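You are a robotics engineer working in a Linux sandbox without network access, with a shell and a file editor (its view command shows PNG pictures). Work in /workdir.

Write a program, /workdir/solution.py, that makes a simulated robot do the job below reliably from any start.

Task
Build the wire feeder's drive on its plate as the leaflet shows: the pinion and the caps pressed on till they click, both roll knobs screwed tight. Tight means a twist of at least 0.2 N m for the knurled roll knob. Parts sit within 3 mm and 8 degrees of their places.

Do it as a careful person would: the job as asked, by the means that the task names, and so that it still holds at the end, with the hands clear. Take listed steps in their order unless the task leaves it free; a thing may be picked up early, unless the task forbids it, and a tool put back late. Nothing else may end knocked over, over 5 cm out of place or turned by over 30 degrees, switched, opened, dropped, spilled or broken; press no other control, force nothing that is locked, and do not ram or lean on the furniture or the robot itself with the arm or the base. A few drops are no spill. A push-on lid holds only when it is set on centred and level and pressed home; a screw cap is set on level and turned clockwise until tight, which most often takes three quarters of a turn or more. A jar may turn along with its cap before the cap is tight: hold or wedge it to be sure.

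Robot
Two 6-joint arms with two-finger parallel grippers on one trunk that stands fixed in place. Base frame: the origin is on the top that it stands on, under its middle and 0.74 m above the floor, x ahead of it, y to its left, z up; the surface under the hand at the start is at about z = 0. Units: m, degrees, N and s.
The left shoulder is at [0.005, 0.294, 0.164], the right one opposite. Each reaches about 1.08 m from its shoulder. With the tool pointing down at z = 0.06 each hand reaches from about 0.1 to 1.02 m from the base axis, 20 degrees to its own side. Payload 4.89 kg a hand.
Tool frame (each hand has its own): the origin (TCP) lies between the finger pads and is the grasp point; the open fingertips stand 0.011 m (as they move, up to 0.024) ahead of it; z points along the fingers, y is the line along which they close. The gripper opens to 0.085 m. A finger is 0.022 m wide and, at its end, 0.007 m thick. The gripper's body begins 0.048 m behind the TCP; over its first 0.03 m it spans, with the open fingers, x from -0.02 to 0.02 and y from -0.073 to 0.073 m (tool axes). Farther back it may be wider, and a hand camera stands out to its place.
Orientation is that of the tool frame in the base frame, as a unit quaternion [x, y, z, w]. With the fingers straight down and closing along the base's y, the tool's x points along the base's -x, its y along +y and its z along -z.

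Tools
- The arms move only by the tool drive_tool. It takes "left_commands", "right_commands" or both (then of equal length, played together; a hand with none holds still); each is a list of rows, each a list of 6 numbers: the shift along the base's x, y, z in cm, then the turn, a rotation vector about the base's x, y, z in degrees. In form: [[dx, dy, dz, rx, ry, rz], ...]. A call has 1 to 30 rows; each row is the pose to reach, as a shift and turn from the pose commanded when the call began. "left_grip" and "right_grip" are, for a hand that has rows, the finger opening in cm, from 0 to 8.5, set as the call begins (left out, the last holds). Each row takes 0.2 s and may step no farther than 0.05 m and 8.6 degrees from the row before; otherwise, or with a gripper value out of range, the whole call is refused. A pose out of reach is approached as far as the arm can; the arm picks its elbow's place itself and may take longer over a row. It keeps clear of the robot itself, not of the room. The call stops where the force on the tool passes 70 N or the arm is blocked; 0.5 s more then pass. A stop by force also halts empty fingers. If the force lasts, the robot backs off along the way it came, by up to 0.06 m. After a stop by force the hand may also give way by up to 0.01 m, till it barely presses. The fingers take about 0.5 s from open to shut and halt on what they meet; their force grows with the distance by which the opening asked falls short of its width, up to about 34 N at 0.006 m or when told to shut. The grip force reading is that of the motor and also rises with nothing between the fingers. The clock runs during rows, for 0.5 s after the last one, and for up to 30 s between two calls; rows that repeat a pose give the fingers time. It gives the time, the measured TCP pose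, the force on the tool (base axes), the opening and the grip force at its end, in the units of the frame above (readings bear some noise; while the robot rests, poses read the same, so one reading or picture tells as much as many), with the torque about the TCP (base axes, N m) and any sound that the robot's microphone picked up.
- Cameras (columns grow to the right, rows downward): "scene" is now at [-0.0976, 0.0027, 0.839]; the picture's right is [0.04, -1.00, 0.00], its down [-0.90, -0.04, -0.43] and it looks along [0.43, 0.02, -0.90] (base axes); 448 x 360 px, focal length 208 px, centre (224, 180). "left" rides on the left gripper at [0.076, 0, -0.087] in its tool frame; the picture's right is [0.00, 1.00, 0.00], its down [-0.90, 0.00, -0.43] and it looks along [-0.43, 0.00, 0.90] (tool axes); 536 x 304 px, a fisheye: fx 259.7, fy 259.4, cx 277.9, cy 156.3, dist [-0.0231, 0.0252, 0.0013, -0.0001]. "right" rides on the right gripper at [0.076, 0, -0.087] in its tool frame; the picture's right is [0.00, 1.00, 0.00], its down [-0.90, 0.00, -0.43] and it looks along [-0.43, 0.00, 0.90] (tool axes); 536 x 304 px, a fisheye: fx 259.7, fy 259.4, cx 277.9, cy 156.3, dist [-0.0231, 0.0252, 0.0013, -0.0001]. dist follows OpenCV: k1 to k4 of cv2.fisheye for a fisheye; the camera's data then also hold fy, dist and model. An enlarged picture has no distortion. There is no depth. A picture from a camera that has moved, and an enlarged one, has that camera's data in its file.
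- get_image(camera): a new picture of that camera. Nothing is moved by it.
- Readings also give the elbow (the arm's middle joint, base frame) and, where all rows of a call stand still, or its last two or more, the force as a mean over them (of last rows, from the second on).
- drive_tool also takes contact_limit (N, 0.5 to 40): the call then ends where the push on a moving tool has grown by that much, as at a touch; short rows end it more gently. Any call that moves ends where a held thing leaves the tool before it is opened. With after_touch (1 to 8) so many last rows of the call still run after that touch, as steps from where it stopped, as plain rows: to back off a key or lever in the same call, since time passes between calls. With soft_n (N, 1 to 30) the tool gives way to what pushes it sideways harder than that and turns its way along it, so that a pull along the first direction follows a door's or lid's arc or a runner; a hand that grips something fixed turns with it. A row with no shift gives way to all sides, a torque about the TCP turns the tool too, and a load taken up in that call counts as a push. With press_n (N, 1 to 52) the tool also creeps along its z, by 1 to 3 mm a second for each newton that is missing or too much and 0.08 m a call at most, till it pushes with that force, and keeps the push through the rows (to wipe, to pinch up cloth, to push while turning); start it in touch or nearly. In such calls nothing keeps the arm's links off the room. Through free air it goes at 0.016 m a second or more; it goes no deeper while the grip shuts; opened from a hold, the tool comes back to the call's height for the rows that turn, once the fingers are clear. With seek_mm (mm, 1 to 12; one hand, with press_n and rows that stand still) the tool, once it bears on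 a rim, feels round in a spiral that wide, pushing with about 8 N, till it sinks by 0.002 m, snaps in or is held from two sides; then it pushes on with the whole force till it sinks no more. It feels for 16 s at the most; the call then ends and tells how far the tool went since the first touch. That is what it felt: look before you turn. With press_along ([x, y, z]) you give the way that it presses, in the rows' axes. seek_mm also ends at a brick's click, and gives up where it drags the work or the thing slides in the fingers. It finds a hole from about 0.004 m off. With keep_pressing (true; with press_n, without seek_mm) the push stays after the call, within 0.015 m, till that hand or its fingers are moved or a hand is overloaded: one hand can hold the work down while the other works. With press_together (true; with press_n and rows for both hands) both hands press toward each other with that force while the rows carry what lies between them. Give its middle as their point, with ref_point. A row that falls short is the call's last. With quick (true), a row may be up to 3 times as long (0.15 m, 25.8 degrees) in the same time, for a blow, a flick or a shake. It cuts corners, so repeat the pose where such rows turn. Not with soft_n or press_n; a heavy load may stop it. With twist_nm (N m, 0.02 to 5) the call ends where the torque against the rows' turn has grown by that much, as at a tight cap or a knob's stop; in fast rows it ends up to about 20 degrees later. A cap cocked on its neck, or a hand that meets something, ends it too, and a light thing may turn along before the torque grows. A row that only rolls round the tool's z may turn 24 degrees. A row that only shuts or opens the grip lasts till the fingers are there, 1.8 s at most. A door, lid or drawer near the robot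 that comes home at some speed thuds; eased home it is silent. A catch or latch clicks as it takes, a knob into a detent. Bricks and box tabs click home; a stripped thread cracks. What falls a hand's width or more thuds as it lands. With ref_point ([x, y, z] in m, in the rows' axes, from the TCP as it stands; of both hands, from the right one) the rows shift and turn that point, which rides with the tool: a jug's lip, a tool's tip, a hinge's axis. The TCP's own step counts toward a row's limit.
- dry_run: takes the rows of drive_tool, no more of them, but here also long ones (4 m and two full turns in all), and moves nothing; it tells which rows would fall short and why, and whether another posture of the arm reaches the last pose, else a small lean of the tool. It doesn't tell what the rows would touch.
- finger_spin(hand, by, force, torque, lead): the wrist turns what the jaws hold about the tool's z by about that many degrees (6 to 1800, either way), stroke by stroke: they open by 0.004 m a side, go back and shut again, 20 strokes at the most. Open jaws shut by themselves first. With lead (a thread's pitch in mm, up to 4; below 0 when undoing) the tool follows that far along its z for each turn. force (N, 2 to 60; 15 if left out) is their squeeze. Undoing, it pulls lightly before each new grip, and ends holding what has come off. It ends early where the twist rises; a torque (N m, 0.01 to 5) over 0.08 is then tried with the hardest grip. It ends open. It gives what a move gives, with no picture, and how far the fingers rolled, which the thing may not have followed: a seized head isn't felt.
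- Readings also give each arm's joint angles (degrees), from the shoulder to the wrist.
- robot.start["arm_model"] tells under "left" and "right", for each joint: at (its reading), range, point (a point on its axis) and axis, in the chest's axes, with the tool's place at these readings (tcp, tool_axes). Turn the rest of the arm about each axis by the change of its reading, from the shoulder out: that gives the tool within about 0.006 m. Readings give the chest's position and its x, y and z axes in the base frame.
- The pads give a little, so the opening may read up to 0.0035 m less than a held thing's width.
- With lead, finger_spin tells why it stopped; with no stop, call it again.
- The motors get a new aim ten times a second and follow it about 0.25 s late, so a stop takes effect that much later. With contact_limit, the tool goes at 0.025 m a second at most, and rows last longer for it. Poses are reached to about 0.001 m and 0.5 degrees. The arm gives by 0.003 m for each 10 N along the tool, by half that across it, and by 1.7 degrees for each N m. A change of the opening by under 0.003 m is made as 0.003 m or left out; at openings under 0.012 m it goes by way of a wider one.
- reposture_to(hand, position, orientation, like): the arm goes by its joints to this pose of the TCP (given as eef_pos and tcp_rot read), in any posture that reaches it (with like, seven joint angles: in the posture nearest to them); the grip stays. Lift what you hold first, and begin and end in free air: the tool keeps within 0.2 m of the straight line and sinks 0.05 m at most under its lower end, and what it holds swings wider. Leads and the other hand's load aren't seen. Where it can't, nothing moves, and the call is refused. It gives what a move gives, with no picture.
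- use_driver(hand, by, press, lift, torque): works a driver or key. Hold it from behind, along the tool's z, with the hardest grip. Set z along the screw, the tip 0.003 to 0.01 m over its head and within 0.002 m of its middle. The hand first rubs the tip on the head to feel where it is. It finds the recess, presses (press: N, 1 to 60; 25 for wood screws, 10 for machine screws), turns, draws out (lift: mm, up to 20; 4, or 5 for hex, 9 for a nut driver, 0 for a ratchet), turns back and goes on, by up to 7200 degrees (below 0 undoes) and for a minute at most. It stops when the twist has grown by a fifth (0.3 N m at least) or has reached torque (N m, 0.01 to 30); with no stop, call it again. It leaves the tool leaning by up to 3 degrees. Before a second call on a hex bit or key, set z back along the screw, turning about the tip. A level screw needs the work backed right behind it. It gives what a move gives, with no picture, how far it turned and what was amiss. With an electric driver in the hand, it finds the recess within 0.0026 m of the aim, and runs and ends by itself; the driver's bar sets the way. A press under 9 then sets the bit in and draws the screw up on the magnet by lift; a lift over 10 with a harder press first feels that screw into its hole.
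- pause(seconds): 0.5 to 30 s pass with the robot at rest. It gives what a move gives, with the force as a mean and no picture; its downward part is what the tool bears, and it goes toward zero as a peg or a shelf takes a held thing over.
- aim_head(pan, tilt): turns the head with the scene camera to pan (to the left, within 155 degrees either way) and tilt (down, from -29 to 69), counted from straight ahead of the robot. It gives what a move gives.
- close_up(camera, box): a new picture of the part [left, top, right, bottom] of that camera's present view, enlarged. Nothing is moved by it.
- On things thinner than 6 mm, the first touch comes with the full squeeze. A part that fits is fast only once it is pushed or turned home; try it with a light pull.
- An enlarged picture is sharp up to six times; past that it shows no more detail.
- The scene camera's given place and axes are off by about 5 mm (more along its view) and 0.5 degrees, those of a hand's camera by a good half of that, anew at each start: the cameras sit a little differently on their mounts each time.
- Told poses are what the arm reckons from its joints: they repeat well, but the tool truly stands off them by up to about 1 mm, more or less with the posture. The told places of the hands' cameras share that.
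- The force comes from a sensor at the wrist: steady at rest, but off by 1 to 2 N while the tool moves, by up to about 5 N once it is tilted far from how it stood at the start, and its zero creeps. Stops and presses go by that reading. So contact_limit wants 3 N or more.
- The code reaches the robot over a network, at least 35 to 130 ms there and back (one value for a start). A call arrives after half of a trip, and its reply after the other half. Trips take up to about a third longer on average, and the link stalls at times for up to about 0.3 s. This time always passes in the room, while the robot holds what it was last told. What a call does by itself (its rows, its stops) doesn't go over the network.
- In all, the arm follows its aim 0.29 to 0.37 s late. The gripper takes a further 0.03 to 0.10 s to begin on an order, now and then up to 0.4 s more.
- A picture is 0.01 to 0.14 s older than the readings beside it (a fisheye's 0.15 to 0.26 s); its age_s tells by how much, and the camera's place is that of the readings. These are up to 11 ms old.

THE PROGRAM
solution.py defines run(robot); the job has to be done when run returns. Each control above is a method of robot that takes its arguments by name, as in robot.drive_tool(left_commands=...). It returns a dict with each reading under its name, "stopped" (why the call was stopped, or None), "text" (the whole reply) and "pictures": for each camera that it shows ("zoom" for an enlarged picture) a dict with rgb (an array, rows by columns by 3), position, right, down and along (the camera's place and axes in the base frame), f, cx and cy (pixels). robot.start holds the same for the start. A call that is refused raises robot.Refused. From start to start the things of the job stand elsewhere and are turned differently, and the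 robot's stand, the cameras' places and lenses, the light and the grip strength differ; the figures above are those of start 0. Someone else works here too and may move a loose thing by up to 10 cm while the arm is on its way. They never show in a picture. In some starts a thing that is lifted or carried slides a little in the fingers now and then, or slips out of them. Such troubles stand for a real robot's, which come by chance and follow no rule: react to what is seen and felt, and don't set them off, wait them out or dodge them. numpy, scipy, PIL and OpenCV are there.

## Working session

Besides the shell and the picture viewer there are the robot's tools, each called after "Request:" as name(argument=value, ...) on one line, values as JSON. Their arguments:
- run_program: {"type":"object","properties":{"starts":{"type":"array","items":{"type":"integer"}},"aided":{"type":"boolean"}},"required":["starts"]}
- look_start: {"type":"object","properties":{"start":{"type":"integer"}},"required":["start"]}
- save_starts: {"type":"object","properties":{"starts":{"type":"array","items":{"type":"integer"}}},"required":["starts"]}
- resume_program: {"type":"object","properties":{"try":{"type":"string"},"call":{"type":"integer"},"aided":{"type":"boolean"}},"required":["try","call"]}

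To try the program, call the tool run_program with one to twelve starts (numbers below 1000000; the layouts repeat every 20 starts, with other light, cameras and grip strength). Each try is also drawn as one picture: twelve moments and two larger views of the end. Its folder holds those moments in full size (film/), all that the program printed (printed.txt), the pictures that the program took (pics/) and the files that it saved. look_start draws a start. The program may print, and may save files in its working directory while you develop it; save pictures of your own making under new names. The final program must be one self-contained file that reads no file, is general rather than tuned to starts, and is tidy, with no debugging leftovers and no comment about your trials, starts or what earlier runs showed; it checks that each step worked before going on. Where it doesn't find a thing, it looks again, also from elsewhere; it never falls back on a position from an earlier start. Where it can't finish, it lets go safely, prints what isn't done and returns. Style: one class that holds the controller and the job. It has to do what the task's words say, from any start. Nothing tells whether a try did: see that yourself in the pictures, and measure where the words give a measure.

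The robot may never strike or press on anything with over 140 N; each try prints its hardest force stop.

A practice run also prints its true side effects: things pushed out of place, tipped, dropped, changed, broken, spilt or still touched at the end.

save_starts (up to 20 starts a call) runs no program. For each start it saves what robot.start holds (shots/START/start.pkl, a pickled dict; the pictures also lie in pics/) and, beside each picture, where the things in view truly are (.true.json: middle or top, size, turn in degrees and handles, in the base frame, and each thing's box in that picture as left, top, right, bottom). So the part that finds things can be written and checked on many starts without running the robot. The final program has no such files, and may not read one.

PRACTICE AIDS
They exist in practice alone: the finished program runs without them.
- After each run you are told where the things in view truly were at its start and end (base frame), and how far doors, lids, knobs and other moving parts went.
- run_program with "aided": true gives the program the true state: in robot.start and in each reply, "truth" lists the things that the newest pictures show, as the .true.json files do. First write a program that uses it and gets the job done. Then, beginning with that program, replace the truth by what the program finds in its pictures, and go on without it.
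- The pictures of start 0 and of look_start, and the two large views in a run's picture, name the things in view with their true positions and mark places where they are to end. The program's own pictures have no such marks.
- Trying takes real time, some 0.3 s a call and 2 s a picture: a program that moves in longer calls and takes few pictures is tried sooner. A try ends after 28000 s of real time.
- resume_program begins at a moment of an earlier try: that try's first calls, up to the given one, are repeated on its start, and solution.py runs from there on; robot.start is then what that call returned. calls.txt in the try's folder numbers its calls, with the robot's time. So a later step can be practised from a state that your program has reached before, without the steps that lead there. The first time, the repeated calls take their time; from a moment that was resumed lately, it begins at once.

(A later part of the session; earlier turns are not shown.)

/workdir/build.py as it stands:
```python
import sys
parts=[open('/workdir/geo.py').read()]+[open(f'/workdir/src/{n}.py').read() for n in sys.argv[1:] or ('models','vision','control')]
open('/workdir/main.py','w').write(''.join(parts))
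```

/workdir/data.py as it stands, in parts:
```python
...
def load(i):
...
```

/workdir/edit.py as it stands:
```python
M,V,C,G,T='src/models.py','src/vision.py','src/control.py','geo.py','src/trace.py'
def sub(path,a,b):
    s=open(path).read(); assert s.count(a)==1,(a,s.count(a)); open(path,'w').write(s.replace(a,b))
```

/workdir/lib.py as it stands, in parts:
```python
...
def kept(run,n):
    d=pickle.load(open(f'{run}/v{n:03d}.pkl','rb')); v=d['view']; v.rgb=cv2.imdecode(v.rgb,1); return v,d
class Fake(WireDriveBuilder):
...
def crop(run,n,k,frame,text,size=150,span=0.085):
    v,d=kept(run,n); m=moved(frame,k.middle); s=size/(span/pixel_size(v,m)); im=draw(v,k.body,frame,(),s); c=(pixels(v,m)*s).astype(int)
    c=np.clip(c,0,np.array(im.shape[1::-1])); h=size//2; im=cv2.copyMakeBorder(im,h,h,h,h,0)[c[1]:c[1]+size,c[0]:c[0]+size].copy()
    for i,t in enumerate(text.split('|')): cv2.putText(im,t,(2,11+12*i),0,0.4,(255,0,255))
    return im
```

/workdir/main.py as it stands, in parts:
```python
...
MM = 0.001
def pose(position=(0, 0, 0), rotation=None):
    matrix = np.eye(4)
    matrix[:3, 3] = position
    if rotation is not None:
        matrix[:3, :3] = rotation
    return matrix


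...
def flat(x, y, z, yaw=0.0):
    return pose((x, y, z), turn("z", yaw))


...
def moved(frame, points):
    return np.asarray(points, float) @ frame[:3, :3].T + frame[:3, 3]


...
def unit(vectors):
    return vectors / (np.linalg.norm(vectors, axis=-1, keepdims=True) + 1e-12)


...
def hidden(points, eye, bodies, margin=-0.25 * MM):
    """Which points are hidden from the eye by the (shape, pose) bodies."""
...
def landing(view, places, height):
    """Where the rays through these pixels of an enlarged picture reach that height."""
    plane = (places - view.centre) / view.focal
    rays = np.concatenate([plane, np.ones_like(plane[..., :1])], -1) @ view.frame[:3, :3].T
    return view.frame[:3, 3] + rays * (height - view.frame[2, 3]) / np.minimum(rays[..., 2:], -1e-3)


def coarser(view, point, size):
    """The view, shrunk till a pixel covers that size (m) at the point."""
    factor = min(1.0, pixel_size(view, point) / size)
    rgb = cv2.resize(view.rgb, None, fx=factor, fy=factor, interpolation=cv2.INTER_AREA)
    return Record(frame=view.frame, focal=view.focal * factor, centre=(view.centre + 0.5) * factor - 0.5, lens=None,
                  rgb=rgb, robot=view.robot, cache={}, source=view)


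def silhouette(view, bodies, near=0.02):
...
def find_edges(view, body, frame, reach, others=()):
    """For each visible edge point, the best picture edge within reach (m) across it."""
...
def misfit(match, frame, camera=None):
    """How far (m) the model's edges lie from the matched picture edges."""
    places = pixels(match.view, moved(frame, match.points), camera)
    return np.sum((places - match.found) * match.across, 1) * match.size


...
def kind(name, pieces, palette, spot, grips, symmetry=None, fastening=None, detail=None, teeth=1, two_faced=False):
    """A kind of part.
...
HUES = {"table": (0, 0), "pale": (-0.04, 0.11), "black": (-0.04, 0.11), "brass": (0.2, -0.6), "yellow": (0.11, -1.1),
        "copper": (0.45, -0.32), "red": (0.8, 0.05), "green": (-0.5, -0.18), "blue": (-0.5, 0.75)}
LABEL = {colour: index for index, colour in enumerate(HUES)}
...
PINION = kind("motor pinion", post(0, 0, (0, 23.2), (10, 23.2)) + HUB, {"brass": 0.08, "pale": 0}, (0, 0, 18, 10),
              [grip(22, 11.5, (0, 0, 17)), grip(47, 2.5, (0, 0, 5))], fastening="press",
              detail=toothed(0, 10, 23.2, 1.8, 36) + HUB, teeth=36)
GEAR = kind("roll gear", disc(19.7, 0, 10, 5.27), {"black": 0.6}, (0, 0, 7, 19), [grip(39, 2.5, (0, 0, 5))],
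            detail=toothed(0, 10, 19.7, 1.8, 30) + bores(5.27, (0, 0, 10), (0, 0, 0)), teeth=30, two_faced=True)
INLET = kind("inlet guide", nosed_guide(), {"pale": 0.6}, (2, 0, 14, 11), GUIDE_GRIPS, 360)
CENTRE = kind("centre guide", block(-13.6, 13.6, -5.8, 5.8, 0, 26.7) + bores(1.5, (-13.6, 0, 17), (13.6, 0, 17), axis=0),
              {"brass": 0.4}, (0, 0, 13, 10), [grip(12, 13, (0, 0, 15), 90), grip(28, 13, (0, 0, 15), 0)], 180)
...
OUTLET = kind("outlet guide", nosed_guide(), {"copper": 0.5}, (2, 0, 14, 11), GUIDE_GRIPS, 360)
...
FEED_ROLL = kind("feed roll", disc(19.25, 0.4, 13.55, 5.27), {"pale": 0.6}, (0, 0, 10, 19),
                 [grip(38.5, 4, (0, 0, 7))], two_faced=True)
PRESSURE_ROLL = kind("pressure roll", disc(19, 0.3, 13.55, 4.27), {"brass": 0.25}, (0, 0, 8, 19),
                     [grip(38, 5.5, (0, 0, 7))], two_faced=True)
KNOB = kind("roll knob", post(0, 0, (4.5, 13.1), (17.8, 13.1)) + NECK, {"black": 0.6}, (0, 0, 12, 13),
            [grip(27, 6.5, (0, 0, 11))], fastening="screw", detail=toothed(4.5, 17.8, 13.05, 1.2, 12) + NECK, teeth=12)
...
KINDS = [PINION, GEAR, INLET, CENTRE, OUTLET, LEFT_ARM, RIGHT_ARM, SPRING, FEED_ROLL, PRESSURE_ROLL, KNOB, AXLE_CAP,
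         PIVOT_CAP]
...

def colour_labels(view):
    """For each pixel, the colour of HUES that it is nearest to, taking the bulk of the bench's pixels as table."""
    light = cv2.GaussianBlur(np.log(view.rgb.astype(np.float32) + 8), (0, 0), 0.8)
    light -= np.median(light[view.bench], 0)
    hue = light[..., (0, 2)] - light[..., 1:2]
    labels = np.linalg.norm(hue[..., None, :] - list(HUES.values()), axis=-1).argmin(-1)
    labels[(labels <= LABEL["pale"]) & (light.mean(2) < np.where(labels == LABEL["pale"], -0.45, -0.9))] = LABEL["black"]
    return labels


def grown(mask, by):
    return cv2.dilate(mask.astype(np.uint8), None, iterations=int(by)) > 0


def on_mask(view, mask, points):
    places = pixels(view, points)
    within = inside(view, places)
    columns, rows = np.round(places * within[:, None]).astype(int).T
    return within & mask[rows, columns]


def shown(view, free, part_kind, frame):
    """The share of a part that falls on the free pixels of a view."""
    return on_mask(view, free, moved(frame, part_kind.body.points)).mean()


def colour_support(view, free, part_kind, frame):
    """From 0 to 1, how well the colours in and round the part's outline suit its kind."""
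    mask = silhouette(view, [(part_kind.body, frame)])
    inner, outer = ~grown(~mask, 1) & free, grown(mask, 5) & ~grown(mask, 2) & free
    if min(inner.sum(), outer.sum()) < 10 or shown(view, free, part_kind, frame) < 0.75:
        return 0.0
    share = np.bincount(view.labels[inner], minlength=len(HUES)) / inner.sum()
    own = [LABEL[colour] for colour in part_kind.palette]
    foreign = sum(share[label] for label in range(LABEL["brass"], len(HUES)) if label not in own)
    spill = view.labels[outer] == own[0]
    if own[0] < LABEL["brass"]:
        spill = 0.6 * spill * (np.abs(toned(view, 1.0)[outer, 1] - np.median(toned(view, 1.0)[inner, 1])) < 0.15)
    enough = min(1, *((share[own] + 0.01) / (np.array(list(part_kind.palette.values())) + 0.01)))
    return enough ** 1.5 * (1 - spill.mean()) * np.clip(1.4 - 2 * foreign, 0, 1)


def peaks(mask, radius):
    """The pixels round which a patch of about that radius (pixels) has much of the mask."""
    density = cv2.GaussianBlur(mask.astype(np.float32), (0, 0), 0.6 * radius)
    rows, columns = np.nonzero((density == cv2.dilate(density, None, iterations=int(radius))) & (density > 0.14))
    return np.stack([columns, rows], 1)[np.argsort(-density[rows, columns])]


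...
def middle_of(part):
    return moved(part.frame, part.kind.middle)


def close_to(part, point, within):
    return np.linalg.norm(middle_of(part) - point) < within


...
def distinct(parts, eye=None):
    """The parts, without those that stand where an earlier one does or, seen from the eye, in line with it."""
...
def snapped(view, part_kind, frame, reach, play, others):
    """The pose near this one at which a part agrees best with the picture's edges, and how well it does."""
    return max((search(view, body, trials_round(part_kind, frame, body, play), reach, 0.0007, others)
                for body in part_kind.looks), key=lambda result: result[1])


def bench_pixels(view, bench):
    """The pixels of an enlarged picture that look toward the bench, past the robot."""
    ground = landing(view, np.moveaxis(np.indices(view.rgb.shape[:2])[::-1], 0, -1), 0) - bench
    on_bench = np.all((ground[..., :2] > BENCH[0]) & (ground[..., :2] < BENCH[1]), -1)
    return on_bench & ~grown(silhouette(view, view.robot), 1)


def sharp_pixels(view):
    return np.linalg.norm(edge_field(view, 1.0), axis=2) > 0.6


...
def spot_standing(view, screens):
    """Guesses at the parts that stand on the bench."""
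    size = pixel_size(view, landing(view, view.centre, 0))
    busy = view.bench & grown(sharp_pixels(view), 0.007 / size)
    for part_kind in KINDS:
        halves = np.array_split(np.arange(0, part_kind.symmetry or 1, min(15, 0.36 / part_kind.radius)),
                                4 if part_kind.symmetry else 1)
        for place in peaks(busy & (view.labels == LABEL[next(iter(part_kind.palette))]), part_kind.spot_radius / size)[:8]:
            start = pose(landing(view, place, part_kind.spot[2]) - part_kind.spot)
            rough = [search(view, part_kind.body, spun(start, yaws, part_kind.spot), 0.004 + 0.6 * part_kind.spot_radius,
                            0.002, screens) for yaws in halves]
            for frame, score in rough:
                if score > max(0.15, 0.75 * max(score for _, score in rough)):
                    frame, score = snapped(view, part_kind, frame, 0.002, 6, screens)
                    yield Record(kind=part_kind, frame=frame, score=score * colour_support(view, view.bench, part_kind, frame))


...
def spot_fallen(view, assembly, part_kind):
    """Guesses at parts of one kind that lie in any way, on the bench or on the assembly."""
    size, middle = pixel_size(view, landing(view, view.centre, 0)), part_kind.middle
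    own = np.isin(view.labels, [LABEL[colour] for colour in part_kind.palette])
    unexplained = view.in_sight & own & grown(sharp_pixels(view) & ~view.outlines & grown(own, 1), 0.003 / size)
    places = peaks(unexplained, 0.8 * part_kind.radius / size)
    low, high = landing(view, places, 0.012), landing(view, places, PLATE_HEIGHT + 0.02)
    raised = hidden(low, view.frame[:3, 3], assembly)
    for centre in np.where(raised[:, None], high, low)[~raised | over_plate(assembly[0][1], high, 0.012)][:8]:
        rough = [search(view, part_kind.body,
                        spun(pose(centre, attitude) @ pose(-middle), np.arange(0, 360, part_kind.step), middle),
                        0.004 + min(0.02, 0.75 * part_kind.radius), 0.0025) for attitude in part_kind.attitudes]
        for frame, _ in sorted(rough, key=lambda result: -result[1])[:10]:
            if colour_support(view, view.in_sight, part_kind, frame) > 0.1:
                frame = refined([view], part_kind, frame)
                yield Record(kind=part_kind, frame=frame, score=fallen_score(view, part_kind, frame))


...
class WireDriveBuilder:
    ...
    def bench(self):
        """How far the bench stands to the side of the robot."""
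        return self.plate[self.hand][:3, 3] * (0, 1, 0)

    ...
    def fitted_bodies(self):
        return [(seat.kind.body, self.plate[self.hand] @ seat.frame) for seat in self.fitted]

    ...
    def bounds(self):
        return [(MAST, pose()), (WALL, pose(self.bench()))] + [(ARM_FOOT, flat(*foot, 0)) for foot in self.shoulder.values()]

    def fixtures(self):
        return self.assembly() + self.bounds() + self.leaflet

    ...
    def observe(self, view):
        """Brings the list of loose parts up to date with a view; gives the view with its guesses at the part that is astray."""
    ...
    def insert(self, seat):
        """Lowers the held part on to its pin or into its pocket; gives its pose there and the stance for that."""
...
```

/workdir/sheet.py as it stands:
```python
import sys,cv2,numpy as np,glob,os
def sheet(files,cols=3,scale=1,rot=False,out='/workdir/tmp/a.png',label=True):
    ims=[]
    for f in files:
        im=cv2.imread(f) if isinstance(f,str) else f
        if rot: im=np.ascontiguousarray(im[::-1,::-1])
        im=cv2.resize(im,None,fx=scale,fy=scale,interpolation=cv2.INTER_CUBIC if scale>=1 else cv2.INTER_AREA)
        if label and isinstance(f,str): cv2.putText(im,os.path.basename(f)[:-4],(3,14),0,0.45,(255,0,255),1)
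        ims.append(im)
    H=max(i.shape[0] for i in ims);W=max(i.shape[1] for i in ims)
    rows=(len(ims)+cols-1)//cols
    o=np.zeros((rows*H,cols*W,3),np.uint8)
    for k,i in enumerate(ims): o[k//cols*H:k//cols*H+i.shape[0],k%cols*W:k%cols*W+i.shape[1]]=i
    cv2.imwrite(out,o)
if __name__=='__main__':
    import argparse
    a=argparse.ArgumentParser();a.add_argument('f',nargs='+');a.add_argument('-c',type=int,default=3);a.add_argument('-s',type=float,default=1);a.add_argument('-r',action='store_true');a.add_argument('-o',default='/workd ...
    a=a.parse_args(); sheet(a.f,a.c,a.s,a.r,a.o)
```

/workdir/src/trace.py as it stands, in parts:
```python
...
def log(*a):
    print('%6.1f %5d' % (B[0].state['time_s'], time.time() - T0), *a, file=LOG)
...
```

View /workdir/tmp/a.png

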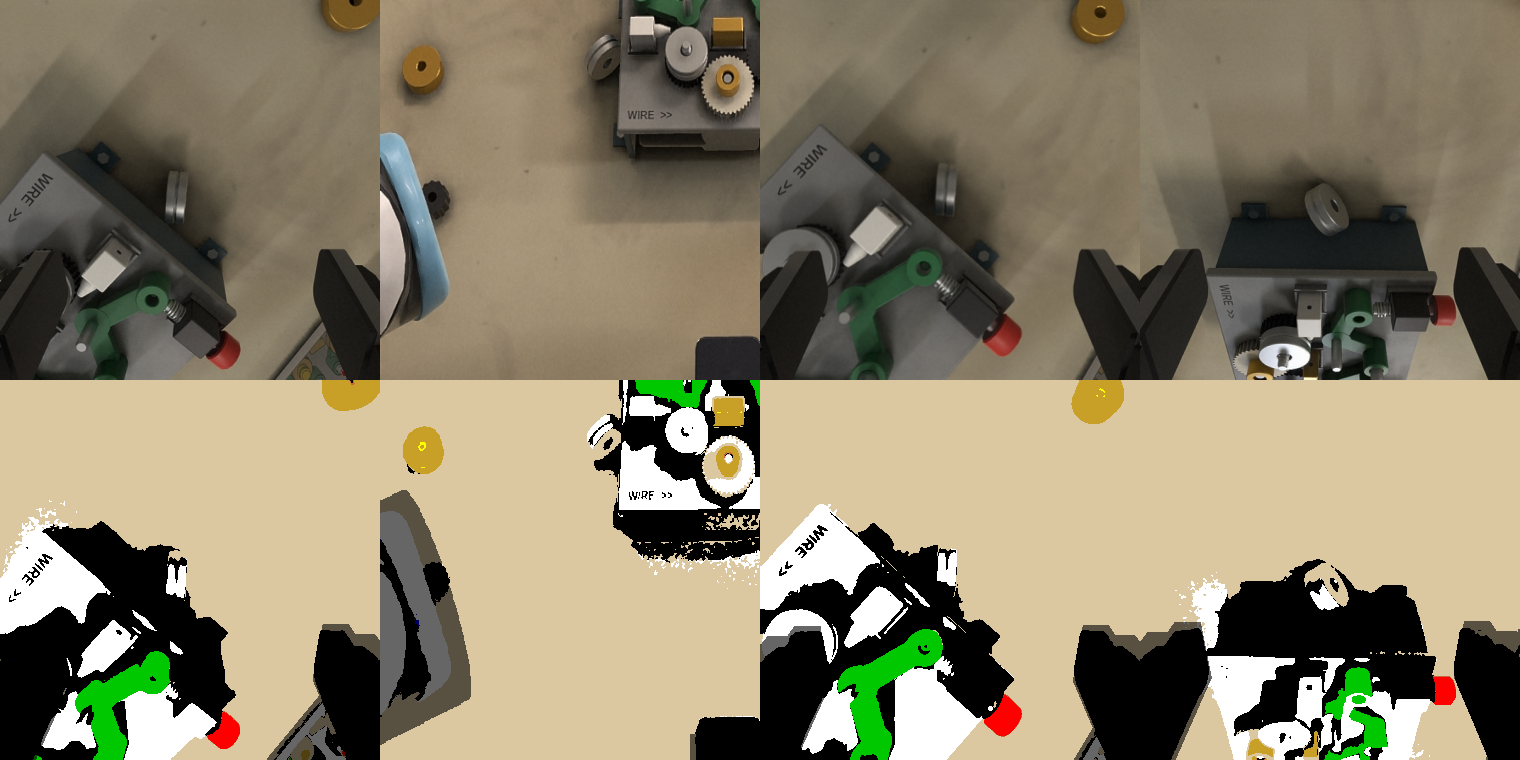

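```bash
cd /workdir && cat tmp/ex.py; for r in runs/*; do n=$(ls $r/o*_observe.jpg 2>/dev/null | wc -l); m=$(ls $r/v*.pkl 2>/dev/null | wc -l); [ $m -gt 0 ] && echo -n "$(basename $r):$n "; done; echo; python - <<'E'
from lib import *
v,d=kept('runs/028_start119',102)
print([t for t in d['truth'] if 'feed' in t['name']])
E
```

```text
from lib import *
import re
from multiprocessing import Pool
NAMES={PINION.name: 'motor pinion', GEAR.name: 'roll gear', INLET.name: 'inlet wire guide', CENTRE.name: 'centre wire guide', OUTLET.name: 'outlet wire guide', FEED_ROLL.name: 'grooved feed roll', PRESSURE_ROLL.name: 'plain pressure roll', KNOB.name: 'knurled roll knob'}
def cases(run):
    obs=[];pt=None;hold=None
    for l in open(run+'/log.txt'):
        l=l.replace('np.float64','')
        if m:=re.search(r"observe \('o(\d+)'",l): obs.append(int(m[1]))
        if m:=re.search(r"look_at \('\w+', (\[.*?\])",l): pt=np.array(eval(m[1]))/1000
        if ' tell_up ' in l: continue
        if ' examine ' in l and '!!' not in l: yield run,obs[-2],obs[-1],pt
def job(a):
    run,n1,n2,pt=a; cv2.setNumThreads(1); (v1,d),(v2,d2)=kept(run,n1),kept(run,n2)
    b=Fake(d2); k=b.astray
    c='tmp/exc/%s_%d.pkl'%(run[5:],n2)
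    if os.path.exists(c):
        v1,v2=pickle.load(open(c,'rb'))
        for g in v1.guesses+v2.guesses: g.kind=k
    else:
        v1,v2=b.observe(v1),b.observe(v2); v1.cache={}; v2.cache={}
        pickle.dump((v1,v2),open(c,'wb'))
    vv=[v2,v1]; b.look_at=lambda *a: vv.pop(); b.tell_up=lambda p:None
    import main
    allp=[]; tri=main.triangulate
    def t2(*a): r=tri(*a); allp.append(r); return r
    main.triangulate=t2
    t=time.time(); p=b.examine(pt); main.triangulate=tri
    p=max(allp,key=lambda p:p.score,default=None)
    fit_=[moved(f,s.kind.middle) for s,(_,f) in zip(b.fitted,b.fitted_bodies())]
    ts=[t for t in d['truth']+d2['truth'] if t['name']==NAMES.get(k.name,k.name) and all(np.linalg.norm(t['centre']-m)>0.006 for m in fit_)]
    t=min(ts,key=lambda t:np.linalg.norm(t['centre']-pt),default=None)
    real=t is not None and np.linalg.norm(t['centre']-pt)<0.035
    return dict(run=run,n1=n1,n2=n2,kind=k.name,real=real,truth=t,score=p.score if p else -1,frame=p and p.frame,g=[round(max([g.score for g in v.guesses if np.linalg.norm(np.cross(middle_of(g)-(t['centre'] if real else pt),unit(middle_of(g)-v.frame[:3,3])))<0.008],default=0),2) for v in (v1,v2)])
if __name__=='__main__':
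    jobs=[c for r in sys.argv[1:] for run in sorted(glob.glob('runs/'+r)) for c in cases(run)]
    with Pool(2) as p: R=p.map(job,jobs,2)
    pickle.dump(R,open('tmp/ex.pkl','wb'))
    print('false',sorted((round(float(r['score']),2),r['run'][5:],r['n2']) for r in R if not r['real'] and r['score']>0.2), sum(not r['real'] for r in R))
    print('false single',sorted(max(r['g']) for r in R if not r['real']))
    for r in R:
        if r['real']:
            k=KN[r['kind']]; f=r['frame']
            e=f is not None and (r['truth']['centre']-moved(f,k.middle))*1000; tl=f is not None and np.degrees(np.arccos(np.clip(f[2,2],-1,1)))
            if f is None or r['score']<0.6 or min(r['g'])<0.5 or np.linalg.norm(e)>3 or min(abs(tl-r['truth']['tilt']),abs(180-tl-r['truth']['tilt']))>5:
                print(r['run'][5:],r['n1'],r['kind'],'%.2f'%r['score'],r['g'],np.round(e,1),np.round(tl),r['truth']['tilt'],r['truth']['centre'][2])
    print(sum(r['real'] for r in R),'real')
016_start0:0 016_start2:0 016_start5:0 016_start7:0 017_start0:0 017_start2:0 017_start3:0 017_start7:0 018_start12:18 018_start13:17 018_start3:24 018_start7:17 019_start1:62 019_start14:91 019_start15:87 019_start4:58 021_start1:74 021_start14:72 021_start6:71 021_start9:74 022_start10:42 022_start17:191 022_start2:216 022_start8:78 023_start10:0 023_start17:0 025_start102:124 025_start110:44 025_start116:54 025_start119:72 027_start119:0 028_start101:38 028_start103:65 028_start104:38 028_start106:36 028_start107:35 028_start108:58 028_start119:90 028_start122:149 
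[{'name': 'grooved feed roll', 'centre': [0.321, 0.124, 0.019], 'size': [0.039, 0.039, 0.014], 'yaw': -53.0, 'tilt': 90, 'foot_top_z': [-0.007, 0.046]}, {'name': 'grooved feed roll', 'centre': [0.29, 0.038, 0.083], 'size': [0.039, 0.039, 0.014], 'yaw': -116.0, 'tilt': 0, 'foot_top_z': [0.076, 0.09]}]
```

```bash
cd /workdir && cat > tmp/col.py <<'E'
from lib import *
import main
from multiprocessing import Pool
NAMES={PINION.name: 'motor pinion', GEAR.name: 'roll gear', INLET.name: 'inlet wire guide', CENTRE.name: 'centre wire guide', OUTLET.name: 'outlet wire guide', FEED_ROLL.name: 'grooved feed roll', PRESSURE_ROLL.name: 'plain pressure roll', KNOB.name: 'knurled roll knob'}
TK={NAMES.get(k.name,k.name):k for k in KINDS}
def base(run,n):
    v,d=kept(run,n); f=Fake(d)
    view, assembly = coarser(v, landing(v, v.centre, 0), 0.8 * MM), f.assembly()
    view.in_sight = bench_pixels(view, f.bench()) & ~grown(silhouette(view, f.bounds() + f.leaflet), 1)
    view.bench = view.in_sight & ~grown(silhouette(view, assembly), 1)
    return f,view,d
def old(view):
    light = cv2.GaussianBlur(np.log(view.rgb.astype(np.float32) + 8), (0, 0), 0.8)
    light -= np.median(light[view.bench], 0)
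    return lab(light)
def lab(light):
    hue = light[..., (0, 2)] - light[..., 1:2]
    labels = np.linalg.norm(hue[..., None, :] - list(HUES.values()), axis=-1).argmin(-1)
    labels[(labels <= LABEL["pale"]) & (light.mean(2) < np.where(labels == LABEL["pale"], -0.45, -0.9))] = LABEL["black"]
    return labels
def local(view,sigma=18,share=1.0):
    light = cv2.GaussianBlur(np.log(view.rgb.astype(np.float32) + 8), (0, 0), 0.8)
    light -= np.median(light[view.bench], 0)
    bare=(view.bench & ~grown(sharp_pixels(view), 6)).astype(np.float32)
    ref=cv2.GaussianBlur(light*bare[...,None],(0,0),sigma)/(cv2.GaussianBlur(bare,(0,0),sigma)+0.03)[...,None]
    return lab(light-ref+(1-share)*ref.mean(2,keepdims=True))
VAR=[old,local,lambda v:local(v,18,0.5),lambda v:local(v,18,0),lambda v:local(v,12,0.5)]
def job(a):
    run,n=a; cv2.setNumThreads(1); f,view,d=base(run,n); out=[]
    if view.bench.sum()<500: return out
    ts=[]
    for t in d['truth']:
        k=TK.get(t['name'])
        if k and t['tilt']==0 and abs(t['centre'][2]-k.middle[2])<0.003:
            fr=flat(*t['centre'][:2],0,t['yaw']); fr=fr@pose(-k.middle*(1,1,0))
            if shown(view,view.bench,k,fr)>0.97:
                fr,s=snapped(view,k,fr,0.004,2,())
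                if s>0.45: ts.append((k,fr,s))
    if not ts: return out
    L=[fn(view) for fn in VAR]
    for k,fr,s in ts:
        row=[]
        for view.labels in L: row.append(colour_support(view,view.bench,k,fr))
        out.append((k.name,run[5:],n,s,row))
    return out
if __name__=='__main__':
    jobs=[(os.path.dirname(f),int(os.path.basename(f)[1:4])) for f in sorted(glob.glob('runs/*/o*_observe.jpg'))]
    jobs=[j for i,j in enumerate(jobs) if i%2==0 or j[1]<45]
    print(len(jobs))
    with Pool(2) as p: R=sum(p.map(job,jobs,8),[])
    pickle.dump(R,open('tmp/col.pkl','wb'))
    for k in KINDS:
        A=np.array([np.array(r[4])*r[3] for r in R if r[0]==k.name])
        if len(A): print('%-20s'%k.name,len(A),'miss',(A<0.42).sum(0),'p5',np.percentile(A,5,axis=0).round(2),'med',np.median(A,0).round(2))
E
time timeout 560 python tmp/col.py
```

```text
1354
motor pinion         98 miss [0 0 0 0 0] p5 [0.69 0.69 0.69 0.69 0.69] med [0.76 0.76 0.76 0.76 0.76]
roll gear            259 miss [1 0 0 1 0] p5 [0.61 0.63 0.61 0.61 0.61] med [0.8  0.81 0.81 0.8  0.81]
inlet guide          212 miss [12  0  0  2  1] p5 [0.02 0.59 0.59 0.55 0.57] med [0.7  0.72 0.72 0.71 0.71]
centre guide         163 miss [0 0 0 0 0] p5 [0.7 0.7 0.7 0.7 0.7] med [0.75 0.75 0.75 0.75 0.75]
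outlet guide         114 miss [0 0 0 0 0] p5 [0.61 0.61 0.61 0.61 0.61] med [0.7 0.7 0.7 0.7 0.7]
left pressure arm    122 miss [0 0 0 0 0] p5 [0.68 0.68 0.68 0.68 0.68] med [0.75 0.75 0.75 0.75 0.75]
right pressure arm   87 miss [0 0 0 0 0] p5 [0.69 0.69 0.69 0.69 0.69] med [0.75 0.75 0.75 0.75 0.75]
spring tensioner     120 miss [0 0 0 0 0] p5 [0.5 0.5 0.5 0.5 0.5] med [0.63 0.63 0.63 0.63 0.63]
feed roll            416 miss [ 2  6  6  6 10] p5 [0.64 0.63 0.63 0.62 0.61] med [0.78 0.78 0.78 0.78 0.78]
pressure roll        345 miss [0 0 0 0 0] p5 [0.66 0.67 0.67 0.67 0.66] med [0.9 0.9 0.9 0.9 0.9]
roll knob            141 miss [0 0 0 0 0] p5 [0.74 0.74 0.74 0.74 0.74] med [0.81 0.81 0.81 0.81 0.81]
axle cap             158 miss [0 0 0 0 1] p5 [0.8  0.8  0.8  0.8  0.79] med [0.89 0.89 0.89 0.89 0.89]
pivot cap            3 miss [0 0 0 0 0] p5 [0.89 0.89 0.89 0.89 0.89] med [0.93 0.93 0.93 0.93 0.93]
real	2m36.410s
user	4m29.169s
sys	0m35.135s
```

```bash
cd /workdir && rm -f tmp/a.png && cat > tmp/col2.py <<'E'
sys_path=__import__('sys').path.insert(0,'/workdir/tmp')
from col import *
R=pickle.load(open('tmp/col.pkl','rb'))
bad=[r for r in R if r[0] in('feed roll',) and min(r[4][:3])*r[3]<0.5][:8]
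ims=[]
for r in bad:
    print(r[:3],round(r[3],2),np.round(r[4],2))
    f,view,d=base('runs/'+r[1],r[2])
    ims.append(np.vstack([cv2.resize(np.ascontiguousarray(view.rgb[...,::-1]),(240,240))]+[cv2.resize(PAL[fn(view)]*np.where(view.bench,1,0.4)[...,None],(240,240),interpolation=0).astype(np.uint8) for fn in VAR[:2]]))
cv2.imwrite('tmp/a.png',np.hstack(ims))
E
python tmp/col2.py
```

```text
('feed roll', '018_start12', 7) 0.49 [1. 1. 1. 1. 1.]
('feed roll', '021_start1', 98) 0.73 [0.42 0.32 0.32 0.33 0.36]
('feed roll', '021_start14', 56) 0.77 [0.77 0.03 0.03 0.03 0.05]
('feed roll', '025_start102', 2) 0.75 [1.   0.21 0.24 0.26 0.8 ]
('feed roll', '025_start102', 5) 0.77 [0.08 0.08 0.07 0.07 0.08]
('feed roll', '025_start102', 8) 0.75 [0.7  0.09 0.08 0.07 0.15]
('feed roll', '028_start103', 80) 0.97 [0.51 0.95 0.76 0.51 0.65]
('feed roll', '028_start122', 142) 0.81 [1.   0.54 0.54 0.54 0.1 ]
```

View /workdir/tmp/a.png

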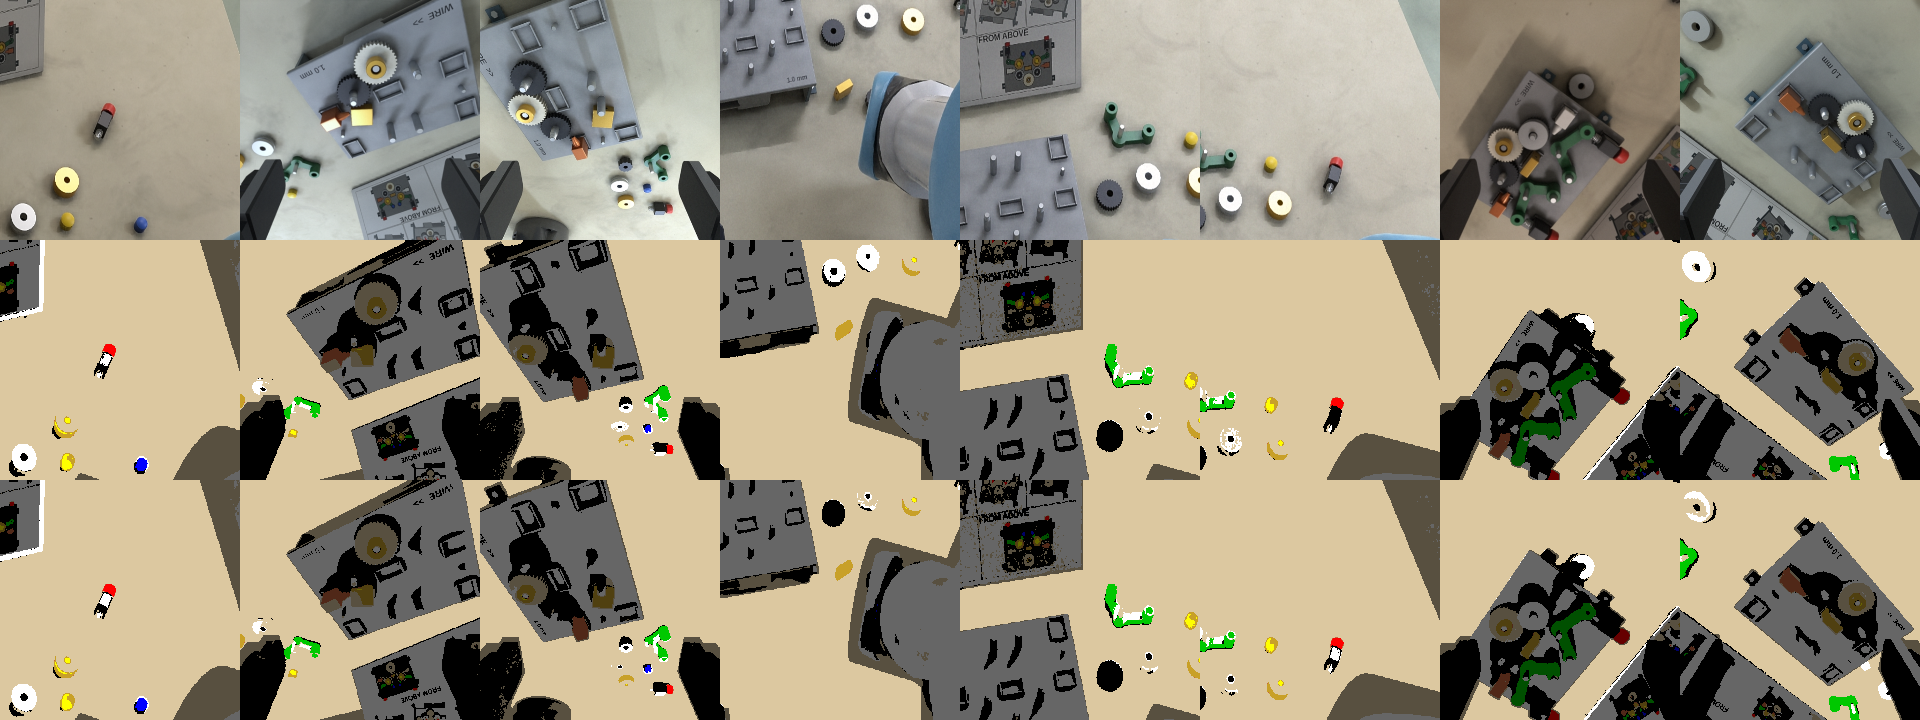

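```bash
cd /workdir && cp -r src old/v5 && cp geo.py old/v5/ && cp main.py old/v5/main_old.py && python - <<'E'
from edit import *
import re
s=open('src/vision.py').read()
a=s.index('def colour_labels'); b=s.index('def grown')
s=s[:a]+'''def colour_labels(view):
    """For each pixel, the colour of HUES that it is nearest to, against the bare bench round it, lit or in shadow."""
    light = cv2.GaussianBlur(np.log(view.rgb.astype(np.float32) + 8), (0, 0), 0.8)
    light -= np.median(light[view.bench], 0)
    bare = (view.bench & ~grown(sharp_pixels(view), 6)).astype(np.float32)
    around = cv2.GaussianBlur(light * bare[..., None], (0, 0), 18) / (cv2.GaussianBlur(bare, (0, 0), 18) + 0.03)[..., None]
    light -= around - around.mean(2, keepdims=True) / 2
    hue = light[..., (0, 2)] - light[..., 1:2]
    labels = np.linalg.norm(hue[..., None, :] - list(HUES.values()), axis=-1).argmin(-1)
    labels[(labels <= LABEL["pale"]) & (light.mean(2) < np.where(labels == LABEL["pale"], -0.45, -0.9))] = LABEL["black"]
    return labels


def likeness(labels, colour):
    """How far each label counts as this colour: white and steel take on the hue of the bench that lights them."""
    return (labels == LABEL[colour]) + 0.5 * (colour == "pale") * (labels == LABEL["table"])


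'''+s[b:]
open('src/vision.py','w').write(s)
sub(V,'''    share = np.bincount(view.labels[inner], minlength=len(HUES)) / inner.sum()
    own = [LABEL[colour] for colour in part_kind.palette]
    foreign = sum(share[label] for label in range(LABEL["brass"], len(HUES)) if label not in own)
''','''    labels, own = view.labels[inner], [LABEL[colour] for colour in part_kind.palette]
    foreign = np.mean((labels >= LABEL["brass"]) & ~np.isin(labels, own))
''')
sub(V,'''    enough = min(1, *((share[own] + 0.01) / (np.array(list(part_kind.palette.values())) + 0.01)))
''','''    enough = min(1, *((likeness(labels, colour).mean() + 0.01) / (least + 0.01) for colour, least in part_kind.palette.items()))
''')
sub(V,'peaks(busy & (view.labels == LABEL[next(iter(part_kind.palette))]), part_kind.spot_radius / size)[:8]','peaks(busy * likeness(view.labels, next(iter(part_kind.palette))), part_kind.spot_radius / size)[:8]')
sub(V,'''    own = np.isin(view.labels, [LABEL[colour] for colour in part_kind.palette])
    unexplained = view.in_sight & own & grown(sharp_pixels(view) & ~view.outlines & grown(own, 1), 0.003 / size)
''','''    own = sum(likeness(view.labels, colour) for colour in part_kind.palette)
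    unexplained = own * view.in_sight * grown(sharp_pixels(view) & ~view.outlines & grown(own > 0, 1), 0.003 / size)
''')
E
python build.py; cat > tmp/stand.py <<'E'
import sys; sys.path.insert(0,'/workdir/tmp')
from col import *
KK=[INLET,FEED_ROLL,PRESSURE_ROLL,GEAR]
def job(a):
    run,n=a; cv2.setNumThreads(1); f,view,d=base(run,n); out=[]
    if view.bench.sum()<500: return out
    view.labels=colour_labels(view); main.KINDS=KK
    t0=time.process_time(); G=sorted(spot_standing(view,f.fixtures()),key=lambda g:-g.score); t0=time.process_time()-t0
    for t in d['truth']:
        k=TK.get(t['name'])
        if any(k is x for x in KK) and t['tilt']==0 and abs(t['centre'][2]-k.middle[2])<0.003:
            fr=flat(*t['centre'][:2],0,t['yaw'])@pose(-k.middle*(1,1,0))
            if shown(view,view.bench,k,fr)>0.97 and snapped(view,k,fr,0.004,2,())[1]>0.45:
                near=[g for g in G if close_to(g,np.array(t['centre']),0.008)]
                out.append(('true',k.name,run[5:],n,max([g.score for g in near if g.kind is k],default=0),max([g.score for g in near if g.kind is not k],default=0)))
    for g in distinct([g for g in G if g.score>0.23]):
        t=min(d['truth'],key=lambda t:np.linalg.norm(t['centre']-middle_of(g)),default=None)
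        if t is None or np.linalg.norm(t['centre']-middle_of(g))>0.02: out.append(('false',g.kind.name,run[5:],n,g.score,g.frame))
    out.append(('time',t0))
    return out
if __name__=='__main__':
    jobs=[(os.path.dirname(f),int(os.path.basename(f)[1:4])) for f in sorted(glob.glob('runs/*/o*_observe.jpg'))]
    jobs=[j for i,j in enumerate(jobs) if i%int(sys.argv[1])==0]
    print(len(jobs))
    with Pool(2) as p: R=sum(p.map(job,jobs,4),[])
    pickle.dump(R,open('tmp/stand.pkl','wb'))
    print('time',np.mean([r[1] for r in R if r[0]=='time']))
    for k in KK:
        A=np.array([r[4:] for r in R if r[:2]==('true',k.name)])
        print('%-15s'%k.name,len(A),'miss',(A[:,0]<0.42).sum(),'p5',np.percentile(A[:,0],5).round(2),'least margin',np.sort(A[:,0]-A[:,1])[:4].round(2))
        F=sorted([(round(float(r[4]),2),r[2],r[3]) for r in R if r[:2]==('false',k.name)],reverse=True); print('   false',len(F),F[:6])
E
time timeout 570 python tmp/stand.py 4
```

```text
499
time 0.9477948202384765
inlet guide     66 miss 0 p5 0.59 least margin [0.34 0.35 0.37 0.37]
   false 127 [(0.52, '028_start108', 26), (0.39, '022_start2', 261), (0.38, '018_start3', 38), (0.37, '022_start2', 237), (0.37, '021_start1', 98), (0.35, '018_start12', 16)]
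feed roll       141 miss 2 p5 0.61 least margin [-0.29  0.    0.39  0.41]
   false 10 [(0.26, '028_start101', 21), (0.26, '021_start6', 65), (0.25, '028_start122', 3), (0.25, '022_start2', 257), (0.25, '022_start2', 241), (0.24, '028_start122', 48)]
pressure roll   118 miss 1 p5 0.67 least margin [0.   0.19 0.19 0.22]
   false 2 [(0.32, '021_start9', 74), (0.24, '018_start12', 1)]
roll gear       68 miss 0 p5 0.66 least margin [0.61 0.61 0.63 0.65]
   false 82 [(0.59, '021_start6', 49), (0.58, '022_start2', 75), (0.56, '028_start104', 55), (0.54, '028_start107', 23), (0.53, '028_start106', 58), (0.53, '022_start2', 67)]
real	4m26.613s
user	8m34.706s
sys	0m9.240s
```

```bash
cd /workdir && rm -f tmp/a.png && cat > tmp/stand2.py <<'E'
import sys; sys.path.insert(0,'/workdir/tmp')
from col import *
R=pickle.load(open('tmp/stand.pkl','rb'))
F=sorted([r for r in R if r[:2]==('false',INLET.name)],key=lambda r:-r[4])
ims=[crop('runs/'+r[2],r[3],INLET,r[5],'%.2f'%r[4]) for r in F[:10]+F[20:120:10]]
print([r for r in R if r[0]=='true' and r[4]<0.42])
cv2.imwrite('tmp/a.png',np.vstack([np.hstack(ims[:10]),np.hstack(ims[10:])]))
E
python tmp/stand2.py
```

```text
[('true', 'pressure roll', '018_start12', 5, 0, 0), ('true', 'feed roll', '019_start14', 70, 0, np.float64(0.2877455801105575)), ('true', 'feed roll', '021_start14', 56, 0, 0)]
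```

View /workdir/tmp/a.png

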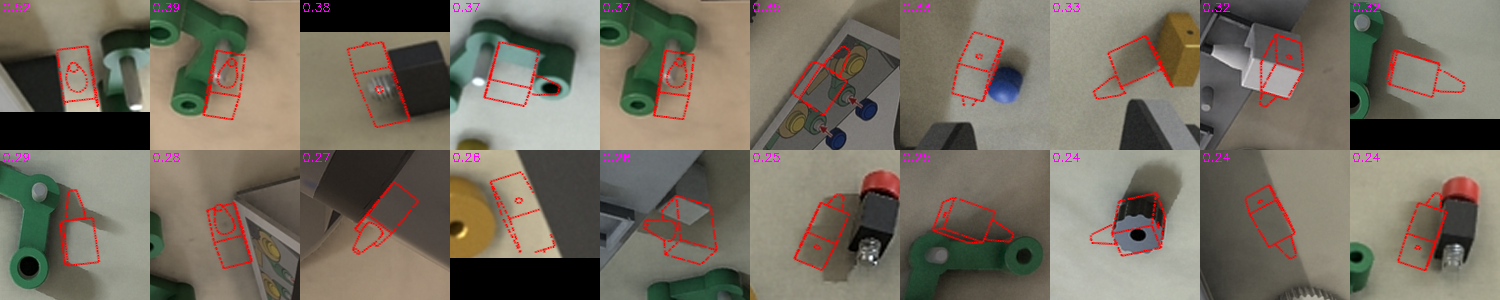

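```bash
cd /workdir && python - <<'E'
from edit import *
sub(V,'+ 0.5 * (colour == "pale")','+ 0.4 * (colour == "pale")')
E
python build.py; cat > tmp/fall.py <<'E'
import sys; sys.path.insert(0,'/workdir/tmp')
from col import *
def job(a):
    run,n=a; cv2.setNumThreads(1); v,d=kept(run,n); f=Fake(d); k=f.astray
    fit_=[moved(fr,s.kind.middle) for s,(_,fr) in zip(f.fitted,f.fitted_bodies())]
    ts=[np.array(t['centre']) for t in d['truth'] if t['name']==NAMES.get(k.name,k.name) and all(np.linalg.norm(t['centre']-m)>0.006 for m in fit_)]
    t0=time.process_time(); c=f.observe(v); t0=time.process_time()-t0
    if c is None: return None
    eye=c.frame[:3,3]; vis=[t for t in ts if on_mask(c,~grown(~c.in_sight,12),t[None])[0] and not hidden(t[None]+(0,0,0.004),eye,f.assembly())[0]]
    on=lambda g,t: np.linalg.norm(np.cross(middle_of(g)-t,unit(middle_of(g)-eye)))<0.008
    good=[max([g.score for g in c.guesses if on(g,t)],default=0) for t in vis]
    bad=max([g.score for g in c.guesses if not any(np.linalg.norm(np.cross(middle_of(g)-t,unit(middle_of(g)-eye)))<0.02 for t in ts)],default=0)
    return run[5:],n,np.round(good,2).tolist(),[t.tolist() for t in vis],round(float(bad),2),round(t0,1)
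if __name__=='__main__':
    jobs=[(os.path.dirname(f),int(os.path.basename(f)[1:4])) for f in sorted(glob.glob('runs/*/o*_observe.jpg'))]
    jobs=[j for j in jobs if pickle.load(open('%s/v%03d.pkl'%j,'rb')).get('astray')==sys.argv[1]]
    jobs=jobs[::int(sys.argv[2])]
    print(len(jobs))
    with Pool(2) as p: R=[r for r in p.map(job,jobs,2) if r]
    pickle.dump(R,open('tmp/fall.pkl','wb'))
    G=[g for r in R for g in r[2]]
    print('true',len(G),'>.42',sum(g>0.42 for g in G),'>.23',sum(g>0.23 for g in G),'time',np.mean([r[5] for r in R]))
    print('false',np.sort([r[4] for r in R])[::-1][:25],sum(r[4]>0.23 for r in R))
    for r in R:
        if r[2] and min(r[2])<0.42: print(r[:5])
E
time timeout 570 python tmp/fall.py "feed roll" 1
```

```text
122
true 45 >.42 27 >.23 34 time 2.5811475409836064
false [0.42 0.39 0.39 0.34 0.34 0.32 0.29 0.29 0.29 0.26 0.26 0.25 0.25 0.21
 0.21 0.2  0.19 0.19 0.18 0.17 0.17 0.16 0.16 0.16 0.16] 13
('022_start17', 104, [0.21], [[0.311, 0.056, 0.088]], 0.14)
('022_start17', 105, [0.12], [[0.311, 0.056, 0.088]], 0.39)
('022_start17', 106, [0.19], [[0.311, 0.056, 0.088]], 0.1)
('022_start17', 113, [0.37], [[0.311, 0.056, 0.088]], 0.42)
('022_start17', 114, [0.26], [[0.311, 0.056, 0.088]], 0.17)
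('022_start17', 115, [0.13], [[0.311, 0.056, 0.088]], 0.16)
('022_start17', 116, [0.19], [[0.311, 0.056, 0.088]], 0.34)
('022_start17', 133, [0], [[0.311, 0.056, 0.088]], 0.08)
('022_start17', 135, [0.27], [[0.311, 0.056, 0.088]], 0.11)
('022_start17', 136, [0.09], [[0.311, 0.056, 0.088]], 0.39)
('028_start119', 88, [0.19], [[0.321, 0.124, 0.019]], 0.09)
('028_start119', 97, [0.29], [[0.321, 0.124, 0.019]], 0.1)
('028_start119', 99, [0.0], [[0.321, 0.124, 0.019]], 0.11)
('028_start119', 101, [0.28], [[0.321, 0.124, 0.019]], 0.13)
('028_start119', 105, [0], [[0.321, 0.124, 0.019]], 0.05)
('028_start119', 111, [0.1], [[0.321, 0.124, 0.019]], 0.2)
('028_start119', 119, [0.26], [[0.321, 0.124, 0.019]], 0.14)
('028_start119', 133, [0.27], [[0.321, 0.124, 0.019]], 0.21)
real	2m44.050s
user	5m14.206s
sys	0m3.997s
```

```bash
cd /workdir && rm -f tmp/a.png && cat > tmp/fall2.py <<'E'
import sys; sys.path.insert(0,'/workdir/tmp')
from col import *
ims=[]
for run,ns,t in (('runs/022_start17',(104,105,106,113,114,115,116,135),(0.311,0.056,0.088)),('runs/028_start119',(88,89,97,101,102,119,133,111),(0.321,0.124,0.019))):
  for n in ns:
    v,d=kept(run,n); f=Fake(d); k=f.astray; c=f.observe(v); eye=c.frame[:3,3]
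    g=min(c.guesses,key=lambda g:np.linalg.norm(np.cross(middle_of(g)-t,unit(middle_of(g)-eye)))//0.008-g.score)
    m=find_edges(c,k.body,g.frame,2*MM); sharp=m.weight*(np.abs(misfit(m,g.frame))<1.3*m.size)
    fresh=on_mask(c,~c.outlines,moved(g.frame,m.points))
    ims.append(crop(run,n,k,g.frame,'%d s%.2f|col %.2f|e %.2f fr %.2f'%(n,g.score,colour_support(c,c.in_sight,k,g.frame),sharp.mean(),fresh.mean()),200))
cv2.imwrite('tmp/a.png',np.vstack([np.hstack(ims[:8]),np.hstack(ims[8:])]))
E
python tmp/fall2.py
```

```text
(no output)
```

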